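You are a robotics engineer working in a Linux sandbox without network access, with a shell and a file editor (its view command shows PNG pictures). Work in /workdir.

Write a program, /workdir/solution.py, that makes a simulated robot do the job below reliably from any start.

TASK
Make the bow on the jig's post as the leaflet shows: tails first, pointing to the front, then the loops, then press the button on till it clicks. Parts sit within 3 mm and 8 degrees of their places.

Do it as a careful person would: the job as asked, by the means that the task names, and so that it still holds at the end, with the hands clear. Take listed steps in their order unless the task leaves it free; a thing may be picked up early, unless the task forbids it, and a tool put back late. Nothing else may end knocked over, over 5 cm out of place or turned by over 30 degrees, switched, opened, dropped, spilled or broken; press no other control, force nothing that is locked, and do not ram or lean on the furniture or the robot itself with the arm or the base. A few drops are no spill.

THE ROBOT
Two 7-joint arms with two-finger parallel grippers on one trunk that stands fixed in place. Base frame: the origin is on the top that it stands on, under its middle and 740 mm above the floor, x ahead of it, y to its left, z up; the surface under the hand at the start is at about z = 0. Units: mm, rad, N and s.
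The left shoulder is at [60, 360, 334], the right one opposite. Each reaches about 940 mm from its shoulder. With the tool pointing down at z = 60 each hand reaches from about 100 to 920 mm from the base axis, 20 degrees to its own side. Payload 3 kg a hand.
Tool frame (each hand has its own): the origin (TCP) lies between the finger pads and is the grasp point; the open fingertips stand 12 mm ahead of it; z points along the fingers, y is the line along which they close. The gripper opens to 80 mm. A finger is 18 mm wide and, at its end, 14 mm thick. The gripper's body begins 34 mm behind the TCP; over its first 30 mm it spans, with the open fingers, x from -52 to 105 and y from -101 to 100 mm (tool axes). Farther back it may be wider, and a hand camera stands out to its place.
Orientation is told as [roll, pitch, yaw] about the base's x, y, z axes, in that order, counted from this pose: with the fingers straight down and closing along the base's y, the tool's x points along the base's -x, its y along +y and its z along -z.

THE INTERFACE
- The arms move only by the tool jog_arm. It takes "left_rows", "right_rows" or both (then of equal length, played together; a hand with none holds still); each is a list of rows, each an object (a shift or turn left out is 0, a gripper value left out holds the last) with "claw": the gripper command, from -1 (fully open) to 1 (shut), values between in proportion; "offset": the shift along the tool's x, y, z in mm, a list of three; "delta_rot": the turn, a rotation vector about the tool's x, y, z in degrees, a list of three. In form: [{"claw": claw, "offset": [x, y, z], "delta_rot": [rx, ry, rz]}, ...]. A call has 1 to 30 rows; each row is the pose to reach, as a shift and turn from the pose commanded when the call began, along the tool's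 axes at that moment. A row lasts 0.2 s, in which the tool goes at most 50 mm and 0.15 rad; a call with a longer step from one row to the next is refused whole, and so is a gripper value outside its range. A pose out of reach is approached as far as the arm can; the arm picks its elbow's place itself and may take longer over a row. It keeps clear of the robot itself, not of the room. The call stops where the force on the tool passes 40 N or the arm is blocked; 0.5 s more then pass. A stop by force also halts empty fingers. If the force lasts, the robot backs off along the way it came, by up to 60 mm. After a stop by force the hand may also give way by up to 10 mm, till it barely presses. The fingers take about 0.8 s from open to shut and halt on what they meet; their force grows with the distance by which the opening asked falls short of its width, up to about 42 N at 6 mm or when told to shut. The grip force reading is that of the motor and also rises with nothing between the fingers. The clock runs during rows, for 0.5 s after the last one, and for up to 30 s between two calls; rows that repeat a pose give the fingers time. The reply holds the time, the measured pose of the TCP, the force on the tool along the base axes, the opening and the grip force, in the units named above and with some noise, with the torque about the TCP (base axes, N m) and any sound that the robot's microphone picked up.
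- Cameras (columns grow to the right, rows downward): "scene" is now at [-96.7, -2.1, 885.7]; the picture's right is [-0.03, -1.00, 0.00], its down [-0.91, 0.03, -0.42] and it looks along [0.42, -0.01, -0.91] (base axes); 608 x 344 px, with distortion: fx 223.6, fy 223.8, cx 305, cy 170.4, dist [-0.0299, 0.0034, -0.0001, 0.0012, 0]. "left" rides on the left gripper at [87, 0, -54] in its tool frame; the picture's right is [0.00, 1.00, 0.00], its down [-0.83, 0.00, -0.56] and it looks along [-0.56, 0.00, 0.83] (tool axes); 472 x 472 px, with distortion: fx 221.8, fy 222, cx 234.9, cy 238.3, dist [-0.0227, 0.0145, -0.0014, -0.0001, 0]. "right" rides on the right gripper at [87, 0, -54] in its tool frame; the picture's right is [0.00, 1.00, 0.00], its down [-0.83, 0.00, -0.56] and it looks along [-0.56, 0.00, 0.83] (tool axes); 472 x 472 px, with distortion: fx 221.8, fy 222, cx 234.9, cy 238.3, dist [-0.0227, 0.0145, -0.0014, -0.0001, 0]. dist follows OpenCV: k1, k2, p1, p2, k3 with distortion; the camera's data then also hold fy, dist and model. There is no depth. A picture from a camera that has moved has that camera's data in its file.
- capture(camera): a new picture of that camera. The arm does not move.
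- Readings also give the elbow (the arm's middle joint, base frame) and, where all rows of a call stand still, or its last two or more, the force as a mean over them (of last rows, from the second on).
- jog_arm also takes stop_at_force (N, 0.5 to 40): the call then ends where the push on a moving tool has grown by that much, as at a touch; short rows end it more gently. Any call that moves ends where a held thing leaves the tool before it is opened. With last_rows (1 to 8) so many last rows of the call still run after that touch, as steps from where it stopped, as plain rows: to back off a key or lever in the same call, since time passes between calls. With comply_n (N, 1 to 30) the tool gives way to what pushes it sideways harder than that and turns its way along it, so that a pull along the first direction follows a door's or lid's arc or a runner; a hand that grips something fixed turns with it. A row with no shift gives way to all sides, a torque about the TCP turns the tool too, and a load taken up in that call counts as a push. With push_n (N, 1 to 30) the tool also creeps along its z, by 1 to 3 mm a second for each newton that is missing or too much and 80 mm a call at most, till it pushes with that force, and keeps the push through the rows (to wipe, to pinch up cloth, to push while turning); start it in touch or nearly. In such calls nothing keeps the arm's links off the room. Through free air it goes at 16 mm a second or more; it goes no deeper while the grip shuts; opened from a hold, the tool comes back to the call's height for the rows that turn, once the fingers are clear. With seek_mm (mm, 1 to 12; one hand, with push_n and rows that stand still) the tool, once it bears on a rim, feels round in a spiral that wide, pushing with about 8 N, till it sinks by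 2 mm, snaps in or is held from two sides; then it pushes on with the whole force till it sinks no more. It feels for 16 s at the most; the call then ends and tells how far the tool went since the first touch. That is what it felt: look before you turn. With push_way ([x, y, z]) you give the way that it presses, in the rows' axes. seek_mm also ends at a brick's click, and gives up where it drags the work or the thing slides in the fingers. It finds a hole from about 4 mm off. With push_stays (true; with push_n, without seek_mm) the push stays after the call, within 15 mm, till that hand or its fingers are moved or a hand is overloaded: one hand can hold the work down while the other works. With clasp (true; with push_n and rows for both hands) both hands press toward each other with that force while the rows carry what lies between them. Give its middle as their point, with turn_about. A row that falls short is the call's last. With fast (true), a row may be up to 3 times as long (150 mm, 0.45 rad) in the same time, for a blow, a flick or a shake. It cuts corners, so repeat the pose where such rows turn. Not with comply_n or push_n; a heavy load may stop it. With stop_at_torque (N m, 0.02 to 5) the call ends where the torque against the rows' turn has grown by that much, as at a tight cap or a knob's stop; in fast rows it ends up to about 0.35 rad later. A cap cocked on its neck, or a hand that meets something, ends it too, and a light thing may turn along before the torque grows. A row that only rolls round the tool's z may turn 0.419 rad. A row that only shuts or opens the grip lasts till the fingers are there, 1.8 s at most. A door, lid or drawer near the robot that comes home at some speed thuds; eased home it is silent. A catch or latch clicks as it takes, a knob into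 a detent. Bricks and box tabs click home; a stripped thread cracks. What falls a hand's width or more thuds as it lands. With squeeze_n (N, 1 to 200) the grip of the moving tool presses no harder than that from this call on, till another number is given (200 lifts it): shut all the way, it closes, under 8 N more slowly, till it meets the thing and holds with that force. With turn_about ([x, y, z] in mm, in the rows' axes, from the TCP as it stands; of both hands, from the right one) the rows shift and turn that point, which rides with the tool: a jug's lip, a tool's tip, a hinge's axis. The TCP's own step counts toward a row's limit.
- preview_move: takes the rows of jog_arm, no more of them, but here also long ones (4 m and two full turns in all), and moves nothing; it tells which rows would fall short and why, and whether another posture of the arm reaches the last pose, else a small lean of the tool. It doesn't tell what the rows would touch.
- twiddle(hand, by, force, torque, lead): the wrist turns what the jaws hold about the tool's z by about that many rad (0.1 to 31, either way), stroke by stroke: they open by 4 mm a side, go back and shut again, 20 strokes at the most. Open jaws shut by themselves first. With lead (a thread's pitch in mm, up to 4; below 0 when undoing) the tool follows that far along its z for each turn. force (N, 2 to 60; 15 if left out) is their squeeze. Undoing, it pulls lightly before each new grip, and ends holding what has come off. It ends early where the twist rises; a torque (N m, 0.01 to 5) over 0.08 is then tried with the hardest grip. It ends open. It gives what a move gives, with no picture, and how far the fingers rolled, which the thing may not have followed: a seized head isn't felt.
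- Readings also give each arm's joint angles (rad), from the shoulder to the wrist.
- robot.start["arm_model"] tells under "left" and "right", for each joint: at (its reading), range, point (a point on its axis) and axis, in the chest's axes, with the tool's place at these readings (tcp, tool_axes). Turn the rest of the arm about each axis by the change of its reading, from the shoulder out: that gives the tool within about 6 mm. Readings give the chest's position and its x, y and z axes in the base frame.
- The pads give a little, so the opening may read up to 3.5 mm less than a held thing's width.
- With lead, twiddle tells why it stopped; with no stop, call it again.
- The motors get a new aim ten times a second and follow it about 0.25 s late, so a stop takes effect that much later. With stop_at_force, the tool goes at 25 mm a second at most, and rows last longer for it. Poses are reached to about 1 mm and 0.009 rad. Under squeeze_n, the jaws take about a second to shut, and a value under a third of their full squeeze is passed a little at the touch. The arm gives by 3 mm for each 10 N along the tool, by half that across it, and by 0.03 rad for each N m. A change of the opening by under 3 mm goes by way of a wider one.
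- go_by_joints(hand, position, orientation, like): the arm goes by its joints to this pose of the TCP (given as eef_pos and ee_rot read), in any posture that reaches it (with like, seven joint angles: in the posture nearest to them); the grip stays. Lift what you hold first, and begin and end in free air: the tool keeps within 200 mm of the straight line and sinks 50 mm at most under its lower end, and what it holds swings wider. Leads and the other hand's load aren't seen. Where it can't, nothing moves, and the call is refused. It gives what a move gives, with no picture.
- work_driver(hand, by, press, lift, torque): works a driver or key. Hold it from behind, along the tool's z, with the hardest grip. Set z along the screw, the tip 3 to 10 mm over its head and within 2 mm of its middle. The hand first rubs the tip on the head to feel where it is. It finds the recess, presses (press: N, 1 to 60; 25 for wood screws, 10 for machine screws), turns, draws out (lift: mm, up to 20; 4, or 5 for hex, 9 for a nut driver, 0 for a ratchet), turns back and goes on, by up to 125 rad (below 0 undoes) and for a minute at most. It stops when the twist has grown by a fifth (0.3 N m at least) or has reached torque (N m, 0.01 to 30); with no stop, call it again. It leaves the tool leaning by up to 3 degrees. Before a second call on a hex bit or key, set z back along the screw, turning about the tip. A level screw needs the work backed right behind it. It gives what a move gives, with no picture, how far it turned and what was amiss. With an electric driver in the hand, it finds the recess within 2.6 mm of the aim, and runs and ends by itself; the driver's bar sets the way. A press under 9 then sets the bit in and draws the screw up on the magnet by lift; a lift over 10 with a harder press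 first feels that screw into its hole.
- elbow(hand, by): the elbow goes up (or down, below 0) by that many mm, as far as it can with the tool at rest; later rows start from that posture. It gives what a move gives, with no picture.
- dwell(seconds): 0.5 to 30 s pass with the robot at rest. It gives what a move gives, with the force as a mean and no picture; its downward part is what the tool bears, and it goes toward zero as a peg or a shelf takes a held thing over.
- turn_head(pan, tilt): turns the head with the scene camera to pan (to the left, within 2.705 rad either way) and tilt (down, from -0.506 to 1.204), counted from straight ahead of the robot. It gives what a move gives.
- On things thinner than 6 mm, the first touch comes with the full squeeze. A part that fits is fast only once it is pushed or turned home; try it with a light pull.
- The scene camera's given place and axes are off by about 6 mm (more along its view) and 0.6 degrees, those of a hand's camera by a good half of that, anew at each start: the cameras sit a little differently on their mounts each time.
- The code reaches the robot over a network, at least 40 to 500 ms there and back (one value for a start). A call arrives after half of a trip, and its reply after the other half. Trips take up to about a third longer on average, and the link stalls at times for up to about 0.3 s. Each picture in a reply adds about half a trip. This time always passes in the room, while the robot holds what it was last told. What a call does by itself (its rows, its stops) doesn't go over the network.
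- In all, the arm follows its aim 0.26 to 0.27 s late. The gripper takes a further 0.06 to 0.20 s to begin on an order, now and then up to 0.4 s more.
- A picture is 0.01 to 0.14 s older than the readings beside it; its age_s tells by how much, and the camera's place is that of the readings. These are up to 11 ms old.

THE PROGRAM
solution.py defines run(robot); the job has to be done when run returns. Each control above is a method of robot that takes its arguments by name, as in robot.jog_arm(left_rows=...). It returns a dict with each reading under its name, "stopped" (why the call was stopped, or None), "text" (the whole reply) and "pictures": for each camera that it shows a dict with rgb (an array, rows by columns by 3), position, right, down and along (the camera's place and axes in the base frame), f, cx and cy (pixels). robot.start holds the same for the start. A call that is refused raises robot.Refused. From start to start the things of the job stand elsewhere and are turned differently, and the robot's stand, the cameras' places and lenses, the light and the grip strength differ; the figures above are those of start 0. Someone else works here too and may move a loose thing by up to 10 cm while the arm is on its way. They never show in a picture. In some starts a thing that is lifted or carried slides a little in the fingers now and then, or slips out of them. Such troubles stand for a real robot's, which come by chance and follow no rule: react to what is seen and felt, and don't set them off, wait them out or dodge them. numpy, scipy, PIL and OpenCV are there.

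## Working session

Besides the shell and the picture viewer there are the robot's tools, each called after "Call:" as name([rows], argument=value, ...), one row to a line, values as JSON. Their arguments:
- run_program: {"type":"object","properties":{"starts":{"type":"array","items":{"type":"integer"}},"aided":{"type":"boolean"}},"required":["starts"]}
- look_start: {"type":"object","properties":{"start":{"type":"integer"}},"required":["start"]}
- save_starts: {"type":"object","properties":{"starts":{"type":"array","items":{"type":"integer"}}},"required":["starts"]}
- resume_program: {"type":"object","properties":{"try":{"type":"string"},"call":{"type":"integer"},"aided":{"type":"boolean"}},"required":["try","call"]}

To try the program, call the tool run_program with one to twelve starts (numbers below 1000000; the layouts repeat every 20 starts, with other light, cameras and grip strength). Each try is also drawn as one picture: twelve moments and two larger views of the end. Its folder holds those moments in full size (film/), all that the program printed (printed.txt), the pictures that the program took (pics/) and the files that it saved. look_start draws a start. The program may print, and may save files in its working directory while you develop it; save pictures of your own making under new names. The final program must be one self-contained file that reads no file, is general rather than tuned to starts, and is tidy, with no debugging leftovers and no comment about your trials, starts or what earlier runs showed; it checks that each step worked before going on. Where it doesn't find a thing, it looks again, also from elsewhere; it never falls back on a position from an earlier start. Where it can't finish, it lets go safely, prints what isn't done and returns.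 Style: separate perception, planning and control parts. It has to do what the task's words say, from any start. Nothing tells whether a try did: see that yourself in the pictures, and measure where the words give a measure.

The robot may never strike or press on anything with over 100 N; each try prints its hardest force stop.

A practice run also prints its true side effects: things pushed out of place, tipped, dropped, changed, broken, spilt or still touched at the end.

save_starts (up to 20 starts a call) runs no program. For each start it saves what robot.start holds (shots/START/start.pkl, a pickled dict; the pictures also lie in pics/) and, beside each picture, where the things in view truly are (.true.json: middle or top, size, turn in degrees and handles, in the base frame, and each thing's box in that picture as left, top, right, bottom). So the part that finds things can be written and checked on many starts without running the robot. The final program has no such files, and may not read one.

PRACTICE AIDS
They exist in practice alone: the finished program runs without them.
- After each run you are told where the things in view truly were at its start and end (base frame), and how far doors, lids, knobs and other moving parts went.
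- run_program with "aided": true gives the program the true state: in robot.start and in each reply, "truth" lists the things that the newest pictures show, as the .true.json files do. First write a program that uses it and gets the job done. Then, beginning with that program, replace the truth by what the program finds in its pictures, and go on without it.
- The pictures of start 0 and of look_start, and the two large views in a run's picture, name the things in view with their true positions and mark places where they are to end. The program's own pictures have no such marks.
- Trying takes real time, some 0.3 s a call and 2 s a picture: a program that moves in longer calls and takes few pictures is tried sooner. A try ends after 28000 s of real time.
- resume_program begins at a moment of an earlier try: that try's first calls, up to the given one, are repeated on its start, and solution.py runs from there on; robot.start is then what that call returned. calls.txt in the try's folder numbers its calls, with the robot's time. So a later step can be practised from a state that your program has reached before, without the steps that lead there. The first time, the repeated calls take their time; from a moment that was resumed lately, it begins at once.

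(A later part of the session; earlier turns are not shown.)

```bash
cd /workdir; cat dev/src/c_plan.py
```

```text
# ======================================================================================
# Planning
# ======================================================================================

HOVER = 55.0            # height above a grasp from which the hand looks and goes down
POST_GAP = 9.0          # gap between the post's top and a part held over it
TRAVEL_FLOOR = 52.0     # whatever travels stays above any part that lies on the table
BASE_GUARD = 106.0      # the robot keeps its hands this far from the arms' base axes
UPPER_ARM, FOREARM, WRIST_OFFSET, FOREARM_KINK = 326.6, 392.8, 88.0, 0.2117
FOREARM_BALLS = np.vstack([grid([-76, -25, 25, 76], [0]), grid([-62, 62], [70, 140]), grid([-30, 30], [210])])
BALL = np.array([unit(way) for way in grid(*[(-1, 0, 1)] * 3) if way.any() and way[2] < 1])
EASY_COST, HARD_COST = 45.0, 75.0
ROBOT_COLUMNS = [Column(SHOULDERS["left"], 80, 2000), Column(SHOULDERS["right"], 80, 2000),
                 Column(np.zeros(3), 60, 2000)]


@dataclass(frozen=True)
class Grasp:
    """A way to hold a part: on its hub, or across one of its bands to shift it.

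    A grasp of no width is the shut fingers set beside the hub, to slide the part along.
    """

    twist: float            # the hand's yaw less the part's heading
    lean: float
    anchor: tuple           # the point between the fingertips, in the part's frame
    width: float
    cost: float

    @property
    def on_hub(self):
        return self.anchor[:2] == (0, 0)

    @property
    def opening(self):
        return self.width + 14 if self.width else 0.0

    @property
    def release(self):
        return self.width + 7

    def pose(self, side, part):
        """The hand's pose when it holds the part so; the pads' lowest edge is at the anchor."""
        offset = 6 * float(np.clip(self.lean / 30, -1, 1))
        rise = (9 - abs(offset)) * math.sin(math.radians(abs(self.lean)))
        local = Pose.putting(np.array([-offset, 0, 12]), np.add(self.anchor, (0, 0, rise)), self.twist, self.lean)
        if any(part.tilt):
            return wound(side, Pose.from_axes(part.to_world(local.tcp), part.axes @ local.axes))
        return wound(side, Pose(part.to_world(local.tcp), part.heading + self.twist, self.lean))


@dataclass(frozen=True, eq=False)
class Hold:
    """A part in the hand, as it lay when the hand was in that pose."""

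    side: str
    pose: Pose
    part: Part

    @property
    def load(self):
        return self.pose.to_tool(self.part.underside())

    def carried_to(self, pose):
        """The part when the hand is in that pose, and holds it upright."""
        axes = pose.axes @ self.pose.axes.T @ self.part.axes
        return Part(self.part.kind, pose.to_world(self.pose.to_tool(self.part.base)), heading_of(axes[:, 0]))

    def centred(self):
        """The same hold, with the hub midway between the pads."""
        return replace(self, part=replace(self.part, base=self.pose.to_world(self.pose.to_tool(self.part.base) * (1, 0, 1))))

    def pose_for(self, goal):
        turn = goal.axes @ self.part.axes.T
        return wound(self.side, Pose.from_axes(goal.base + turn @ (self.pose.tcp - self.part.base), turn @ self.pose.axes))


@dataclass(frozen=True, eq=False)
class Plan:
    """Take the part with this hand and grasp, and bring it to the goal."""

    side: str
    grasp: Grasp
    part: Part
    goal: Part
    onto_post: bool
    cost: float

    @property
    def grip(self):
        return self.grasp.pose(self.side, self.part)

    @property
    def descent(self):
        """The height from which the part comes straight down to its goal."""
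        return POST_TOP + POST_GAP - self.goal.base[2] if self.onto_post else HOVER

    def repeats(self, other):
        return ((self.side, self.grasp, self.onto_post) == (other.side, other.grasp, other.onto_post)
                and self.part.is_near(other.part) and abs(wrap(self.grip.yaw - other.grip.yaw)) < 10)

    def updated(self, part):
        """The same plan for the part as it was seen anew; any heading will do for a round one."""
        return replace(self, part=part if part.kind.bands else replace(part, heading=self.part.heading))


@lru_cache(maxsize=None)
def grasps_for(kind):
    """Every grasp worth trying. Leaning lets the palm pass the post and shows the eyelet."""
    if kind is BUTTON:
        return [Grasp(twist, lean, (0, 0, 11), 24, 0.3 * abs(lean - 15))
                for twist in (0, 180) for lean in (-15, 0, 15, 30)]
    best_lean = 40 if kind is TAILS else 25
    grasps = [Grasp(flip + turn, lean, (0, 0, 2), 22, 0.5 * abs(turn) + 0.5 * abs(lean - best_lean))
              for flip in (0, 180) for turn in (0, 10, -10, 20, -20, 30, -30, 45, -45)
              for lean in (-12, 0, 10, 18, 25, 30, 35, 40, 45)]
    for band, flip, lean in itertools.product(kind.bands, (0, 180), (0, 25, 35, 45)):
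        x, y, _ = about_z(band) @ (0.74 * kind.reach, 0, 0)
        grasps.append(Grasp(band + flip, lean, (x, y, 2), 2 * kind.half_width, 45 + 0.2 * lean))
    return grasps


class Posture:
    """How an arm stands when its hand is in that pose and its elbow is up."""

    def __init__(self, side, pose):
        tool, arm = pose.axes, pose.wrist - SHOULDERS[side]
        self.fingers, self.forearm = tool[:, 2], unit(at_height(arm, 0))
        for _ in range(3):
            self.offset = unit(self.forearm - (self.forearm @ self.fingers) * self.fingers)
            joint = arm - WRIST_OFFSET * self.offset
            self.stretch, outwards = math.hypot(*joint), unit(at_height(joint, 0))
            cosine = (FOREARM ** 2 + self.stretch ** 2 - UPPER_ARM ** 2) / (2 * FOREARM * self.stretch)
            pitch = math.asin(joint[2] / self.stretch) - math.acos(min(1.0, cosine)) - FOREARM_KINK
            self.forearm = at_height(outwards * math.cos(pitch), math.sin(pitch))
        below = at_height(outwards * math.sin(pitch), -math.cos(pitch))
        self.joint = SHOULDERS[side] + joint
        self.bend = math.degrees(math.atan2(self.fingers @ below, self.fingers @ self.forearm))
        rough = pose.yaw - heading_of(arm)
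        exact = -heading_of((-self.offset @ tool[:, 0], self.offset @ tool[:, 1]))
        self.turn = rough + wrap(exact - rough) + 45 * SIDES[side]

    @property
    def awkwardness(self):
        """Grows as the arm nears the end of a joint's range."""
        stretch, turn = self.stretch, abs(self.turn)
        return (0.3 * max(0, stretch - 610) + 0.5 * max(0, 255 - stretch) + 1.0 * max(0, 225 - stretch)
                + 1.2 * max(0, 15 - self.bend) + 0.03 * turn + 0.8 * max(0, turn - 130))

    @property
    def points(self):
        """Points on the wrist's housing and the forearm, which may bulge to either side."""
        sideways = np.cross(self.fingers, self.offset)
        centres = self.joint + FOREARM_BALLS @ np.array([sideways, -self.forearm])
        return (centres[:, None] + 56 * BALL).reshape(-1, 3)


def wound(side, pose):
    """The same pose, with the yaw that the wrist reaches without passing its stop."""
    turn = Posture(side, pose).turn
    return replace(pose, yaw=pose.yaw + wrap(turn) - turn)


def base_distance(points):
    return min(flat_distance(points, shoulder).min() for shoulder in SHOULDERS.values())


def strain(side, pose):
    """How hard the pose is for that arm; infinite where it is out of reach."""
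    posture = Posture(side, pose)
    if not 170 < posture.stretch < 712 or posture.bend < -25 or abs(posture.turn) > 168:
        return math.inf
    gap = base_distance(pose.to_world(hand_points(OPEN, 30))) - BASE_GUARD
    return posture.awkwardness + 0.8 * max(0, 15 - gap) if gap > 0 else math.inf


def lift_needed(points, obstacles, floor):
    """How far the points must rise to be clear; obstacles are (top function, margin, headroom)."""
    top = np.full(points.shape[:-1], floor)
    for top_of, margin, headroom in obstacles:
        top = np.maximum(top, top_of(points, margin) + headroom)
    return (top - points[..., 2]).max(-1)


def arm_fits(world, side, pose):
    """Whether the wrist and the hand's body keep well clear of the leaflet and the bow."""
    hand = hand_points(OPEN, 18)
    points = np.vstack([Posture(side, pose).points, pose.to_world(hand[hand[:, 2] < -100])])
    obstacles = [(thing.top, 14, 8) for thing in world.tall_things]
    return lift_needed(points, obstacles, 45.0) <= 0


def hand_fits(world, side, grasp, part):
    """Whether the open hand can come down round a part that lies loose."""
    pose = grasp.pose(side, part)
    obstacles = [(world.leaflet.top, 7, 4), (world.post.top, 5, 4), (part.bands_top, 0.5, 0.5)]
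    if part.on_table:
        obstacles += [(world.board.top, 5, 1), *((other.top, 7, 4) for other in world.others(part.kind))]
    else:
        obstacles += [(thing.top, 2, -1) for thing in (world.board, *world.others(part.kind))]
    return arm_fits(world, side, pose) and all(
        lift_needed(pose.to_world(hand_points(opening, 6)), obstacles, 1.0) <= 0
        for opening in ((grasp.opening, grasp.width) if grasp.on_hub else (grasp.opening,)))


def drop_onto_seat(world, side, grasp, goal):
    """How far above its seat the hand has to let the part go."""
    pose = grasp.pose(side, goal)
    if not arm_fits(world, side, pose):
        return math.inf
    obstacles = [(world.post.top, 2.5, 2), (world.leaflet.top, 7, 4)]
    obstacles += [(other.top, 0.5, 0) for other in world.stacked.values() if other.kind is not goal.kind]
    return max(0.0, lift_needed(pose.to_world(hand_points(grasp.release, 6)), obstacles, 0.0))


def ways_to_pick(world, part):
    """Each (cost, side, grasp, part) with which a hand can take the part from where it lies."""
    turned = [part] if part.kind.bands else [replace(part, heading=h) for h in range(0, 180, 15)]
    for side, lying, grasp in itertools.product(SIDES, turned, grasps_for(part.kind)):
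        crossing = max(0.0, (world.post.centre[1] - part.base[1]) * SIDES[side])
        cost = grasp.cost + strain(side, grasp.pose(side, lying)) + 0.1 * crossing
        if cost < math.inf:
            yield cost, side, grasp, lying


class Planner:
    """Finds the plans for one kind of part, best first."""

    def __init__(self, world, kind):
        self.world, self.kind = world, kind
        self.seatings = {}

    def ways_to_seat(self, side, grasp):
        """Each (cost, goal) with which a part held in that grasp can be put on the post."""
        if (side, grasp) not in self.seatings:
            kind, ways = self.kind, []
            usable = grasp.on_hub and (kind is not TAILS or abs(grasp.twist) < 90)
            longest_drop = 2.0 if kind in (TAILS, BUTTON) else 13.0
            for turn in ((0,) if kind is TAILS else (0, 180)) if usable else ():
                goal = self.world.seated(kind, turn)
                cost = strain(side, grasp.pose(side, goal))
                drop = drop_onto_seat(self.world, side, grasp, goal) if cost < math.inf else math.inf
                if drop <= longest_drop:
                    ways.append((cost + 1.5 * drop, self.world.seated(kind, turn, drop)))
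            self.seatings[side, grasp] = ways
        return self.seatings[side, grasp]

    def direct_plans(self, part, dearest=math.inf):
        plans = []
        for cost, side, grasp, lying in ways_to_pick(self.world, part):
            for extra, goal in self.ways_to_seat(side, grasp):
                swing = abs(grasp.pose(side, goal).yaw - grasp.pose(side, lying).yaw)
                plans.append(Plan(side, grasp, lying, goal, True, cost + extra + 0.04 * swing))
        for plan in sorted(plans, key=lambda plan: plan.cost):
            if plan.cost <= dearest and hand_fits(self.world, plan.side, plan.grasp, plan.part):
                yield plan

    def is_free(self, spot, margin):
        """Whether the part could lie there: on the table among the other things, touching none."""
        world, others = self.world, self.world.others(self.kind)
        landmarks = [world.loose[self.kind].base, *SHOULDERS.values(), *(other.base for other in others),
                     *world.leaflet.to_world(grid([0], [-Leaflet.HALF_WIDTH, Leaflet.HALF_WIDTH], [0]))]
        table = cv2.convexHull(np.float32(landmarks)[:, :2].copy())
        if cv2.pointPolygonTest(table, (spot.base[0], spot.base[1]), True) < -50:
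            return False
        obstacles = [(thing.top, margin, 0) for thing in (world.leaflet, world.board, *ROBOT_COLUMNS, *others)]
        return lift_needed(spot.underside(), obstacles, 0.0) <= 0

    def is_handy(self, spot):
        return next(self.direct_plans(spot, EASY_COST), None) is not None

    def free_spots(self, part):
        """Places near the part where it could be put down, the nearest first."""
        shifts = grid(span(-240, 240, 40), span(-240, 240, 40), np.arange(-180, 180, 30) if self.kind.bands else [0])
        for x, y, turn in sorted(shifts, key=lambda shift: math.hypot(*shift[:2]) + 0.4 * abs(shift[2])):
            spot = Part(self.kind, at_height(part.base + (x, y, 0), 0.0), part.heading + turn)
            if base_distance(spot.base) > 220 and self.is_free(spot, 18):
                yield spot

    def shifting_plans(self, part, on_hub):
        """Plans that put the part down where it is easy to take for the post."""
        picks = [(cost, side, grasp, lying) for cost, side, grasp, lying in ways_to_pick(self.world, part)
                 if grasp.on_hub == on_hub and hand_fits(self.world, side, grasp, lying)]
        picks = sorted(picks, key=lambda way: way[0])[:40]
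        for spot in filter(self.is_handy, itertools.islice(self.free_spots(part), 150 if picks else 0)):
            plans = [Plan(side, grasp, lying, goal, False, cost + strain(side, grasp.pose(side, goal)))
                     for cost, side, grasp, lying in picks
                     for goal in [replace(spot, heading=spot.heading + lying.heading - part.heading)]]
            plans = (plan for plan in sorted(plans, key=lambda plan: plan.cost) if plan.cost < HARD_COST + 30
                     and hand_fits(self.world, plan.side, plan.grasp, plan.goal))
            yield from itertools.islice(plans, 2)

    def sliding_plans(self, part):
        """Plans that slide a part out of a corner, with the shut fingers on its hub."""
        for distance in (40, 60, 80) if self.kind.bands else ():
            plans = []
            for way, flip, lean, side in itertools.product(range(0, 360, 15), (0, 180), (15, 30), SIDES):
                x, y, _ = about_z(way) @ (-HUB_RADIUS - 13 - lean / 5, 0, 0)
                grasp = Grasp(way + flip, -lean if flip else lean, (x, y, 3), 0, 0)
                goal = replace(part, base=part.to_world(about_z(way) @ (distance, 0, 0)))
                cost = sum(strain(side, grasp.pose(side, place)) for place in (part, goal))
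                plans.append(Plan(side, grasp, part, goal, False, cost + 20 * abs(math.cos(math.radians(way)))))
            for plan in sorted((plan for plan in plans if plan.cost < math.inf), key=lambda plan: plan.cost):
                places = [replace(part, base=base) for base in np.linspace(part.base, plan.goal.base, 5)]
                if (all(self.is_free(place, 8) for place in places[1:])
                        and all(hand_fits(self.world, plan.side, plan.grasp, place) for place in places)
                        and self.is_handy(plan.goal)):
                    yield plan

    def plans(self, part):
        """Straight to the post if that is easy, else by way of a better place; never straight if it lies askew."""
        if not part.on_table:
            return itertools.chain(*(itertools.islice(self.shifting_plans(part, on_hub), 10) for on_hub in (True, False)))
        return itertools.chain(itertools.islice(self.direct_plans(part, HARD_COST), 12),
                               itertools.islice(self.shifting_plans(part, True), 10),
                               itertools.islice(self.shifting_plans(part, False), 10),
                               itertools.islice(self.sliding_plans(part), 10),
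                               itertools.islice(self.direct_plans(part), 24))


class Router:
    """Finds paths from start to goal, up and over whatever is in the way."""

    SHARES = np.linspace(0, 1, 21)
    DETOURS = [np.zeros(3)] + [about_z(way) @ (size, 0, 0) for size in (60, 140) for way in range(0, 360, 45)]
    TURNING_PHASES = ((0, 1), (0, 0.6), (0.4, 1), (0.3, 0.7))

    def __init__(self, world, side, start, goal, load=None):
        self.side, self.start, self.goal, self.load = side, start, goal, load
        self.hand = hand_points(OPEN, 18)
        self.obstacles = [(thing.top, 14, 12) for thing in (world.post, *world.stacked.values()) if thing]
        self.obstacles += [(world.leaflet.top, 24, 15)] if world.leaflet else []
        self.guard = min(BASE_GUARD + 10, *(base_distance(pose.to_world(self.hand)) for pose in (start, goal)))

    def paths(self):
        """The paths, best first; each is worked out only when its least possible cost comes up."""
        ends = [Posture(self.side, pose).awkwardness for pose in (self.start, self.goal)]
        least = max(self.start.tcp[2], self.goal.tcp[2]) + max(ends)
        straight = self.start.tcp[:2] + self.SHARES[:, None] * (self.goal.tcp - self.start.tcp)[:2]
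        queue = []
        for detour, phase, upright in itertools.product(self.DETOURS, self.TURNING_PHASES, (False, True)):
            way = straight + np.sin(np.pi * self.SHARES)[:, None] * detour[:2]
            cost = (0.25 * np.linalg.norm(np.diff(way, axis=0), axis=1).sum() + 10 * (1 - phase[1] + phase[0])
                    + upright * (5 if self.load is None else 40))
            heapq.heappush(queue, (cost + least, len(queue), (way, phase, upright), None))
        while queue:
            cost, rank, shape, path = heapq.heappop(queue)
            if path is None:
                extra, path = self.lay_out(*shape)
                heapq.heappush(queue, (cost - least + extra, rank, shape, path))
            else:
                yield path

    def choices(self):
        """A few good paths that differ from each other."""
        return itertools.islice(self.paths(), 0, 15, 3)

    def lay_out(self, way, phase, upright):
        """The poses along that way over the table, and what their height and posture cost."""
        turned = np.interp(self.SHARES, phase, (0, 1))
        leaning = np.interp(self.SHARES, (0, 0.25, 0.75, 1), (1, not upright, not upright, 1))
        poses = [Pose(at_height(place, 0), pose.yaw, pose.lean * share, pose.roll) for place, share, pose
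                 in zip(way, leaning, (self.start.towards(self.goal, share) for share in turned))]
        points = np.array([pose.to_world(self.hand) for pose in poses])
        cost = 20 * max(0, self.guard - 1 - base_distance(points))
        need = lift_needed(points, self.obstacles, TRAVEL_FLOOR)
        if self.load is not None:
            points = np.array([pose.to_world(self.load) for pose in poses])
            cost += 20 * max(0, *(column.radius + 15 - flat_distance(points, column.centre).min()
                                  for column in ROBOT_COLUMNS))
            need = np.maximum(need, lift_needed(points, self.obstacles, TRAVEL_FLOOR))
        height = max(self.start.tcp[2], self.goal.tcp[2])
        points = np.array([Posture(self.side, pose.shifted(z=height)).points - (0, 0, height) for pose in poses])
        need = np.maximum(need, lift_needed(points, self.obstacles, TRAVEL_FLOOR))
        need = np.max([need, np.r_[need[1:], 0], np.r_[0, need[:-1]]], axis=0)
        need[0], need[-1] = max(need[0], self.start.tcp[2]), max(need[-1], self.goal.tcp[2])
        heights = np.minimum(np.maximum.accumulate(need), np.maximum.accumulate(need[::-1])[::-1])
        heights = np.max(heights - 400 * np.abs(self.SHARES - self.SHARES[:, None]), axis=1)
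        path = [pose.shifted(z=z) for pose, z in zip(poses, heights)] + [self.goal]
        cost += heights.max() + max(Posture(self.side, pose).awkwardness for pose in (self.start, *path[1::2]))
        return cost, path


def errands(world, plan):
    """Ways to carry out a plan from the pose over the part, for asking whether the arm can."""
    hover, end = plan.grip.shifted(z=HOVER), plan.grasp.pose(plan.side, plan.goal)
    load = Hold(plan.side, plan.grip, plan.part).load
    for carry in Router(world, plan.side, hover, end.shifted(z=plan.descent), load).choices():
        yield [hover, plan.grip, hover, *carry, end]


def turning_grasps(world, part):
    """Each (side, grasp) with which a hand can turn a part that is on the post, the best first."""
    ends, ways = (part, replace(part, heading=part.heading + world.turn_needed(part))), []
    for side, grasp in itertools.product(SIDES, grasps_for(part.kind)):
        cost = grasp.cost + max(strain(side, grasp.pose(side, end)) for end in ends)
        if grasp.on_hub and cost < math.inf and (part.kind is not TAILS or abs(grasp.twist) < 90):
            short = max(drop_onto_seat(world, side, replace(grasp, width=grasp.width + 7), end) for end in ends)
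            if short < 5:
                ways.append((cost + 4 * short, side, replace(grasp, anchor=(0, 0, grasp.anchor[2] + short))))
    return [way[1:] for way in sorted(ways, key=lambda way: way[0])]


def lookout(side, place, height, yaw=0.0, lean=24.0):
    """A pose from which the hand's camera looks nearly straight down on that place."""
    return wound(side, Pose(at_height(place, height) + about_z(yaw) @ (0.17 * height, 0, 0), yaw, lean))


def lookouts(world, place, height):
    """Each (side, pose) from which a hand can look down on that place, the easiest first."""
    ways = [(strain(side, pose) + 0.1 * abs(yaw) + 0.4 * (24 - lean) + 0.1 * max(0, -place[1] * SIDES[side]), side, pose)
            for side, yaw, lean in itertools.product(SIDES, range(-150, 181, 30), (24, 10))
            for pose in [lookout(side, place, height, yaw, lean)] if is_clear(world, side, pose)]
    return [way[1:] for way in sorted(ways, key=lambda way: way[0]) if way[0] < math.inf]


def is_clear(world, side, pose):
    obstacles = [(thing.top, 20, 15) for thing in world.tall_things]
    return arm_fits(world, side, pose) and lift_needed(pose.to_world(hand_points(OPEN, 18)), obstacles, TRAVEL_FLOOR) <= 0


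def post_lookouts(world, side):
    """Two poses, a quarter turn apart, with the post's tip close before the hand's camera."""
    place = at_height(world.post.centre, POST_TOP + 35)
    pairs = [[wound(side, Pose(place, yaw + turn, 10.0)) for turn in (-45, 45)] for yaw in range(-90, 91, 15)]
    return min(pairs, key=lambda pair: sum(strain(side, pose) + 1000 * (not arm_fits(world, side, pose)) for pose in pair))


def parking(world, side, busy_y):
    """A pose out of the way of the other arm, which works at that y and on its own side of it."""
    sign, shoulder, middle = SIDES[side], SHOULDERS[side], world.board.centre[1]
    sideways = np.clip(sign * (np.clip(busy_y, middle - 300, middle + 300) - shoulder[1]) + 400, -80, 310)
    heading = sign * math.degrees(math.asin(sideways / 380))
    return Pose(at_height(shoulder + about_z(heading) @ (380, 0, 0), 340.0), heading, 0.0)
```

```bash
cd /workdir; cat dev/src/d_control.py dev/src/e_task.py
```

```text
# ======================================================================================
# Control
# ======================================================================================

CALL_BUDGET = 1500
HUB_SQUEEZE, BUTTON_SQUEEZE = 25, 200
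PLAIN_POSTURE = (-0.5, 0.0, 2.5, 0.0, 1.1, 0.0)     # the joints after the first, with the elbow up


class GiveUp(Exception):
    """The job can't be finished; the message tells why."""


class Link:
    """The connection to the robot; it keeps the latest readings."""

    def __init__(self, robot):
        self.robot, self.readings, self.calls_left = robot, robot.start, CALL_BUDGET

    def ask(self, control, **arguments):
        self.calls_left -= 1
        if self.calls_left < 0:
            raise GiveUp("it took too many moves")
        return getattr(self.robot, control)(**arguments)

    def act(self, control, **arguments):
        self.readings = self.ask(control, **arguments)
        return self.readings

    def picture(self, camera):
        return self.ask("capture", camera=camera)["pictures"][camera]


class Arm:
    """Moves of one arm, given as poses in the base frame."""

    def __init__(self, link, side):
        self.link, self.side = link, side
        self.yaw = wound(side, Pose(self.tcp, math.degrees(self.reading("ee_rot")[2]), 0.0)).yaw
        self.camera = Camera(CAMERA_MOUNT)
        self.heard = ""

    def reading(self, name):
        return self.link.readings[f"{self.side}_{name}"]

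    @property
    def tcp(self):
        return np.array(self.reading("eef_pos"), float)

    @property
    def axes(self):
        return Rotation.from_euler("xyz", self.reading("ee_rot")).as_matrix() @ FINGERS_DOWN

    @property
    def opening(self):
        return self.reading("grip_width")

    @property
    def pose(self):
        roll, lean, yaw = np.degrees(self.reading("ee_rot"))
        return Pose(self.tcp, self.yaw + wrap(yaw - self.yaw), lean, roll)

    @property
    def holds(self):
        return 10 < self.opening < OPEN - 15

    def view(self, picture=None):
        return View(picture or self.link.picture(self.side), self.camera, self.tcp, self.axes, self.opening)

    def rows(self, poses):
        """The poses as rows; a turn goes on past half a circle the way it began."""
        rows, last = [], np.zeros(3)
        for pose in poses:
            turn = Rotation.from_matrix(self.axes.T @ pose.axes).as_rotvec(degrees=True)
            other_way = turn * (1 - 360 / max(np.linalg.norm(turn), 1e-6))
            last = min(turn, other_way, key=lambda way: np.linalg.norm(way - last))
            rows.append({"offset": ((pose.tcp - self.tcp) @ self.axes).tolist(), "delta_rot": last.tolist()})
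        return rows

    def jog(self, rows, **options):
        """Play the rows; returns why they were stopped, or None."""
        reply = self.link.act("jog_arm", **{f"{self.side}_rows": rows}, **options)
        self.heard += "".join(line for line in reply["text"].splitlines() if line.startswith("heard"))
        return reply["stopped"]

    def can_follow(self, poses):
        reply = self.link.ask("preview_move", **{f"{self.side}_rows": self.rows(poses)})
        return f"{self.side} hand would fall short" not in reply

    def follow(self, poses, step=42.0, opening=None, **options):
        """Go through the poses; returns whether the hand got to the last one."""
        steps = self.even_steps([self.pose, *poses], step)
        for first in range(0, len(steps), 22):
            chunk = steps[first:first + 22]
            rows = self.rows(chunk)
            if opening is not None:
                rows[0]["claw"] = self.claw(opening)
            stopped = self.jog(rows + rows[-1:], **options)
            self.yaw = min(chunk, key=lambda pose: self.distance_to(pose, 2.0)).yaw
            if stopped or self.distance_to(chunk[-1], 1.5) > 6:
                return False
        return True

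    def distance_to(self, pose, mm_per_degree):
        turn = math.degrees(Rotation.from_matrix(self.axes.T @ pose.axes).magnitude())
        return np.linalg.norm(pose.tcp - self.tcp) + mm_per_degree * turn

    @staticmethod
    def even_steps(poses, step):
        """Poses along the path that are near enough to each other for one row each."""
        lengths = [max(np.linalg.norm(b.tcp - a.tcp) / step, math.hypot(b.yaw - a.yaw, b.lean - a.lean, b.roll - a.roll) / 7.4)
                   for a, b in zip(poses, poses[1:])]
        marks = np.r_[0, np.cumsum(np.maximum(lengths, 1e-6))]
        steps = []
        for mark in np.linspace(0, marks[-1], math.ceil(marks[-1]) + 1)[1:]:
            leg = min(np.searchsorted(marks, mark), len(poses) - 1) - 1
            steps.append(poses[leg].towards(poses[leg + 1], (mark - marks[leg]) / (marks[leg + 1] - marks[leg])))
        return steps

    def settle(self, pose):
        """Go to a near pose, and correct what is left over."""
        for _ in range(3):
            if not self.follow([pose], step=20):
                return False
            if self.distance_to(pose, 0.5) < 0.6:
                break
        return True

    def feel_down(self, pose, force, step=4.0, **options):
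        """Go down to the pose till something is touched; returns how far above it the hand ended."""
        self.follow([pose], step=step, stop_at_force=force, **options)
        return self.tcp[2] - pose.tcp[2]

    def seek_down(self):
        """Press down lightly, and feel round till what is held sinks in."""
        self.jog([{}], push_n=8, seek_mm=6, push_way=(self.axes.T @ (0, 0, -1)).tolist())

    def rise(self, height):
        return self.follow([self.pose.shifted(z=height)], step=20)

    @staticmethod
    def claw(opening):
        return float(np.clip(1 - 2 * opening / OPEN, -1, 1))

    def open(self, opening):
        self.jog([{"claw": self.claw(opening)}])

    def shut(self, force):
        self.jog([{"claw": 1.0}], squeeze_n=force)

    @property
    def swing(self):
        """How far the upper arm is twisted, in rad; the elbow swings aside when the hand nears the base."""
        return abs(self.reading("joint angles")[2])

    def raise_elbow(self):
        self.link.act("elbow", hand=self.side, by=300)

    def untwist(self):
        """Bring the arm back to its plain posture; the hand strays meanwhile, so it has to be high up."""
        heading = math.radians(heading_of(self.tcp - SHOULDERS[self.side]))
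        with contextlib.suppress(self.link.robot.Refused):
            self.link.act("go_by_joints", hand=self.side, position=self.tcp.tolist(),
                          orientation=list(self.reading("ee_rot")), like=[heading, *PLAIN_POSTURE])


class Pilot:
    """Takes the arms across the table, clear of each other and of what is known to be there."""

    def __init__(self, robot, world):
        self.link, self.world = Link(robot), world
        self.arms = {side: Arm(self.link, side) for side in SIDES}

    def go(self, arm, pose, load=None):
        """Returns whether the hand got there, with its load if it has one; an empty hand opens."""
        for attempt in range(3):
            if load is not None and not arm.holds:
                return False
            if attempt:
                arm.raise_elbow()
            path = next(filter(arm.can_follow, Router(self.world, arm.side, arm.pose, pose, load).choices()), None)
            if path and arm.follow(path, opening=OPEN if load is None else None):
                return load is None or arm.holds
            if attempt and not path:
                break
        return False

    def park(self, arm, busy_y):
        pose = parking(self.world, arm.side, busy_y)
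        if arm.distance_to(pose, 1) > 40 and self.go(arm, pose):
            if arm.swing > 0.5:
                arm.raise_elbow()
            if arm.swing > 1.2 and arm.rise(60):
                arm.untwist()

    def free_arm(self, side, *places):
        """That arm, with the other one out of its way to these places."""
        other = next(arm for arm in self.arms.values() if arm.side != side)
        self.park(other, SIDES[other.side] * max(SIDES[other.side] * place[1] for place in places))
        return self.arms[side]


# ======================================================================================
# The task
# ======================================================================================

SURVEY_HEIGHT, SEARCH_HEIGHT, INSPECTION_HEIGHT = 380.0, 300.0, 220.0
SEARCH_PLACES = np.array([(x, sign * y, 0) for x, y in ((-130, 260), (110, 300), (0, 500)) for sign in (1, -1)]
                         + [(-120, 0, 0)], float)
SHIFT_AND_TURN, TURN_ONLY = (0.5, 0.5, 0, 1, 0, 0), (0, 0, 0, 1, 0, 0)
ATTEMPTS = 14
HEADING_AIM, HEADING_LIMIT = 3.0, 8.0


def first(results):
    """The first of the results that is not None; the later ones are not worked out."""
    return next((result for result in results if result is not None), None)


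def needed(result, failure):
    if result is None:
        raise GiveUp(failure)
    return result


class Scout:
    """Takes the cameras to where they can see, and keeps the world up to date."""

    def __init__(self, pilot):
        self.pilot, self.world = pilot, pilot.world

    def survey(self):
        """Find the jig, the leaflet and the parts."""
        world, arms, pictures = self.world, self.pilot.arms, self.pilot.link.readings["pictures"]
        first_views = [arm.view(pictures[side]) for side, arm in arms.items()]
        for arm in arms.values():
            arm.follow([Pose(at_height(arm.tcp, SURVEY_HEIGHT), arm.pose.yaw, 0.0)], opening=OPEN)
        rough = world.board = needed(first(find_board([view]) for view in self.scene_views(pictures["scene"])),
                                     "the jig wasn't found")
        for side in sorted(SIDES, key=lambda side: -SIDES[side] * rough.centre[1]):
            self.pilot.go(arms[side], lookout(side, rough.to_world(np.array([20, 290 * SIDES[side], 0])), SURVEY_HEIGHT))
        views = [arm.view() for arm in arms.values()]
        for view, first_view in zip(views, first_views):
            view.camera.mount = find_mount([first_view, view])
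            view.camera.wood = find_wood(view)

        def glances(*places):
            yield views
            yield from ([view] for view in self.views_of(rough.to_world(np.array(places)), SURVEY_HEIGHT))

        board = first(fit_board(seen, rough, 24) for seen in glances((0, 60, 0), (0, -60, 0)))
        world.board = needed(board, "the jig's post wasn't found")
        world.post = Column(board.centre, POST_RADIUS, POST_TOP)
        leaflet = first(find_leaflet(seen, board) for seen in glances((80, 0, 0), (80, 200, 0), (80, -200, 0)))
        world.leaflet = needed(leaflet, "the leaflet wasn't found")
        world.loose = find_parts(views, world, RECIPE)
        self.search(RECIPE, board.to_world(SEARCH_PLACES))
        self.measure_post()

    def scene_views(self, picture):
        """The head's view as it was, then with the arms apart and the head turned."""
        camera = Camera(None)
        yield View(picture, camera)
        for side, arm in self.pilot.arms.items():
            self.pilot.go(arm, Pose(at_height(SHOULDERS[side] + (380, 60 * SIDES[side], 0), SURVEY_HEIGHT), 0.0, 0.0))
        for pan in (0.0, 0.4, -0.4):
            self.pilot.link.act("turn_head", pan=pan, tilt=1.05)
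            yield View(self.pilot.link.picture("scene"), camera)

    def view_from(self, side, pose):
        arm = self.pilot.free_arm(side, pose.tcp)
        return arm.view() if self.pilot.go(arm, pose) else None

    def views_of(self, places, height):
        """A view from above on each of the places that a hand can get over."""
        for place in places:
            view = first(self.view_from(side, pose) for side, pose in lookouts(self.world, place, height)[:3])
            if view is not None:
                yield view

    def measure_post(self):
        """Place the post from close by, by its flanks and by the plate at its foot."""
        world = self.world
        for side in sorted(SIDES, key=lambda side: -SIDES[side] * world.post.centre[1]):
            views = [view for pose in post_lookouts(world, side) if (view := self.view_from(side, pose))]
            board = fit_board(views, world.board, 6) if len(views) > 1 else None
            if board is not None:
                flanks = fit_post(views, board)
                centre = board.centre if flanks is None else (board.centre + flanks) / 2
                world.board, world.post = replace(board, centre=centre), replace(world.post, centre=centre)
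                return
        raise GiveUp("the jig's post wasn't seen from close by")

    def search(self, kinds, places):
        """Look at the places till none of these parts is missing."""
        views = self.views_of(places, SEARCH_HEIGHT)
        while (missing := [kind for kind in kinds if kind not in self.world.loose]) and (view := next(views, None)):
            self.world.loose.update(find_parts([view], self.world, missing))

    def find_again(self, kind, place):
        """Find a part that is not where it should be, however it lies; it was last known to be near that place."""
        self.world.loose.pop(kind, None)
        others = sorted(self.world.board.to_world(SEARCH_PLACES), key=lambda other: flat_distance(other, place))
        part = first(self.inspect(kind, at_height(spot, 0)) for spot in (place, *others))
        if part is not None and not part.on_table and flat_distance(part.base, place) > 90:
            part = self.inspect(kind, at_height(part.base, 0)) or part
        self.world.loose[kind] = needed(part, f"the {kind.name} couldn't be found")

    def inspect(self, kind, place):
        views = list(self.views_of([place + (0, 70, 0), place - (0, 70, 0)], INSPECTION_HEIGHT))
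        return find_resting(views, self.world, kind, place) if len(views) > 1 else None

    def recheck(self, arm, part):
        """Look at a loose part from the hand over it; returns it as it lies now, or None if it isn't there."""
        if not part.on_table:
            return measure_part(arm.view(), part, SHIFT_AND_TURN) and part
        found = find_parts([arm.view()], self.world, [part.kind])
        self.world.loose.update(found)
        return found.get(part.kind)

    def on_post(self, kind, arm):
        """The part as it sits on the post, seen from that hand or else from above; or None."""
        seat = self.world.seated(kind)
        places = seat.base + np.array([(0, 0, 0), (-40, 40, 0)])
        views = itertools.chain([arm.view()], self.views_of(places, 210))
        return first(measure_part(view, seat, TURN_ONLY, kind.period / 2) for view in views)


class Builder:
    """Puts the parts on the post one by one, and checks each step."""

    def __init__(self, robot):
        self.world, self.hold = World(), None
        self.pilot = Pilot(robot, self.world)
        self.scout, self.arms = Scout(self.pilot), self.pilot.arms

    def build(self):
        self.scout.survey()
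        for kind in RECIPE:
            self.add(kind)

    def add(self, kind):
        world, failed = self.world, []
        for arm in self.arms.values():
            if arm.swing > 1.2:
                self.pilot.park(arm, world.post.centre[1])
        for _ in range(ATTEMPTS):
            if kind not in world.loose:
                self.scout.find_again(kind, world.post.centre)
            plan = self.approach(world.loose[kind], failed)
            if plan is not None and not self.carry_out(plan):
                failed.append(plan)
            if kind in world.stacked:
                return self.align(kind)
        raise GiveUp(f"the {kind.name} didn't go on the post")

    def approach(self, part, failed):
        """Bring a hand over the part; returns the plan to go on with, or None if there has to be a new one."""
        world = self.world
        for plan in Planner(world, part.kind).plans(part):
            if any(map(plan.repeats, failed)):
                continue
            arm = self.pilot.free_arm(plan.side, world.post.centre, part.base, plan.goal.base)
            if self.pilot.go(arm, plan.grip.shifted(z=HOVER)):
                seen = self.scout.recheck(arm, part)
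                if seen is None:
                    return self.scout.find_again(part.kind, part.base)
                fresh = plan.updated(seen)
                if not seen.is_near(part) or not hand_fits(world, fresh.side, fresh.grasp, fresh.part):
                    return None
                if not fresh.grasp.width or any(map(arm.can_follow, errands(world, fresh))):
                    return fresh
            failed.append(plan)
        raise GiveUp(f"no hand can take the {part.kind.name}")

    def carry_out(self, plan):
        """Returns False if the plan itself proved bad; a part that slips out is looked for again."""
        arm, kind = self.arms[plan.side], plan.part.kind
        if not self.lower_to(arm, plan.grip, plan.grasp):
            return False
        if not plan.grasp.width:
            return self.slide(arm, plan)
        if not self.take(arm, plan):
            return False
        done = self.carry(arm, plan) and (self.seat(arm, plan) if plan.onto_post else self.put_down(arm, plan.goal))
        if self.hold is not None and not arm.holds:
            self.recover(arm, kind)
            return True
        if not done:
            self.put_back(arm, plan.part)
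        return done

    def lower_to(self, arm, grip, grasp):
        """Feel down to the pose with the fingers apart; goes back up if they land on something."""
        start = arm.pose
        if (arm.follow([grip.shifted(z=30)], step=10, opening=grasp.opening) and arm.settle(grip.shifted(z=22))
                and arm.feel_down(grip, 4) < 3.5):
            return True
        arm.follow([replace(arm.pose, tcp=at_height(arm.tcp, start.tcp[2]))], step=10)
        return False

    def slide(self, arm, plan):
        way = plan.goal.base - plan.part.base
        arrived = arm.follow([plan.grip.shifted(*1.12 * way)], step=4, stop_at_force=8)
        arm.follow([arm.pose.shifted(*-0.1 * way)])
        arm.rise(HOVER)
        self.scout.find_again(plan.part.kind, plan.goal.base)
        return arrived

    def take(self, arm, plan):
        """Shut the fingers, and see how the part has settled between them."""
        arm.shut(BUTTON_SQUEEZE if plan.part.kind is BUTTON else HUB_SQUEEZE)
        if abs(arm.opening - plan.grasp.width) > 5:
            arm.open(plan.grasp.opening)
            arm.rise(HOVER)
            return False
        self.hold = Hold(arm.side, arm.pose, plan.part)
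        if plan.grasp.on_hub:
            seen = measure_part(arm.view(), self.hold.centred().part, SHIFT_AND_TURN, leeway=3)
            self.hold = Hold(arm.side, arm.pose, seen or plan.part).centred()
        return True

    def carry(self, arm, plan):
        arm.rise(HOVER)
        return self.pilot.go(arm, self.hold.pose_for(plan.goal).shifted(z=plan.descent), self.hold.load)

    def put_down(self, arm, goal):
        """Lower the part from over the goal till the table bears it, and let go."""
        arm.feel_down(self.hold.pose_for(goal).shifted(z=-1), 4, 3)
        if not arm.holds:
            return False
        self.world.loose[goal.kind] = replace(goal, heading=self.hold.carried_to(arm.pose).heading)
        self.let_go(arm, HOVER)
        return True

    def put_back(self, arm, part):
        """Return the part to where it was taken from."""
        arm.rise(max(0.0, POST_TOP + POST_GAP - self.hold.carried_to(arm.pose).base[2]))
        if not (self.pilot.go(arm, self.hold.pose_for(part).shifted(z=HOVER), self.hold.load) and self.put_down(arm, part)):
            if arm.holds:
                raise GiveUp(f"the {part.kind.name} couldn't be put back")
            self.recover(arm, part.kind)

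    def let_go(self, arm, height):
        """Part the fingers a little, draw them up by that height, and only then open them wide."""
        arm.open(arm.opening + 7)
        self.hold = None
        arm.follow([arm.pose.shifted(z=height)], step=8)
        arm.follow([arm.pose.shifted(z=15)], opening=OPEN)

    def recover(self, arm, kind):
        """Find a part that has slipped out of the fingers."""
        place, self.hold = self.hold.carried_to(arm.pose).base, None
        self.scout.find_again(kind, place)

    def seat(self, arm, plan):
        """From over the post, thread the part on and let it go on its seat."""
        world, kind = self.world, plan.part.kind
        if kind.bands:
            self.review_hold(arm)
        aim, arm.heard = self.hold.pose_for(plan.goal), ""
        if not (arm.settle(aim.shifted(z=plan.descent - 3)) and self.thread(arm, aim, plan)):
            return False
        if kind is BUTTON and not self.press_home(arm):
            return False
        self.let_go(arm, max(20.0, POST_TOP + 14 - plan.goal.base[2]))
        seen = plan.goal if kind is BUTTON else self.scout.on_post(kind, arm)
        world.stacked[kind] = needed(seen, f"the {kind.name} weren't seen on the post")
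        del world.loose[kind]
        return True

    def review_hold(self, arm):
        """Allow for any turn of the part in the fingers."""
        expected = self.hold.carried_to(arm.pose)
        seen = measure_part(arm.view(), expected, SHIFT_AND_TURN, swing=16)
        if seen is not None:
            self.hold = Hold(arm.side, arm.pose, replace(expected, heading=seen.heading))

    def thread(self, arm, aim, plan):
        """Lower the part along the post; where it catches, give way and feel round. Returns whether it got down."""
        short = arm.feel_down(aim, 3.5 if plan.part.kind is BUTTON else 6, 3)
        for attempt in range(4):
            if arm.holds and short > 5:
                if attempt:
                    arm.seek_down()
                    aim = replace(aim, tcp=at_height(arm.tcp, aim.tcp[2]))
                short = arm.feel_down(aim, 10, 2, comply_n=2)
        return arm.holds and short <= 5

    def press_home(self, arm):
        """Press the button till it clicks; where no click is heard, a light pull tells whether it is fast."""
        for force in (12, 20, 30):
            if "snap" not in arm.heard:
                arm.feel_down(arm.pose.shifted(z=-8), force, 1.5)
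        return "snap" in arm.heard or not arm.follow([arm.pose.shifted(z=12)], step=1.5, stop_at_force=5) and arm.holds

    def align(self, kind):
        """Take the top part by its hub again and turn it, if it doesn't point as the leaflet shows."""
        world = self.world
        for attempt in range(3):
            part = world.stacked[kind]
            if not kind.bands or abs(world.turn_needed(part)) <= HEADING_AIM:
                return
            for side, grasp in turning_grasps(world, part)[attempt:attempt + 4]:
                arm, grip = self.pilot.free_arm(side, part.base), grasp.pose(side, part)
                clearance = max(30.0, POST_TOP + 14 - part.base[2])
                if self.pilot.go(arm, grip.shifted(z=clearance + 15)) and self.lower_to(arm, grip, grasp):
                    arm.shut(HUB_SQUEEZE)
                    part = measure_part(arm.view(), part, TURN_ONLY, swing=10) or part
                    hold, turn = Hold(side, arm.pose, part), world.turn_needed(part)
                    arm.follow([hold.pose_for(replace(part, heading=part.heading + share * turn))
                                for share in span(0, 1, 0.1)], stop_at_force=15)
                    self.let_go(arm, clearance)
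                    world.stacked[kind] = self.scout.on_post(kind, arm) or hold.carried_to(arm.pose)
                    break

    def faults(self):
        """What is not as the leaflet shows it."""
        world = self.world
        return ([f"the {kind.name}: not on the post" for kind in RECIPE if kind not in world.stacked]
                + [f"the {kind.name}: turned by {world.turn_needed(part):.0f} degrees"
                   for kind, part in world.stacked.items() if kind.bands and abs(world.turn_needed(part)) > HEADING_LIMIT])

    def withdraw(self):
        """Set down whatever is still held, and take both hands clear."""
        self.pilot.link.calls_left = 60
        for arm in self.arms.values():
            if self.hold is not None and self.hold.side == arm.side:
                arm.feel_down(arm.pose.shifted(z=-self.hold.carried_to(arm.pose).base[2]), 4, 3)
                self.let_go(arm, POST_TOP)
            if self.world.board is not None:
                self.pilot.park(arm, self.world.board.centre[1])


def run(robot):
    builder = Builder(robot)
    for step in (builder.build, builder.withdraw):
        try:
            step()
        except (GiveUp, robot.Refused) as reason:
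            print(f"Stopped: {reason}.")
    faults = builder.faults()
    print("Not done: " + "; ".join(faults) + "." if faults else "The bow is made.")
```

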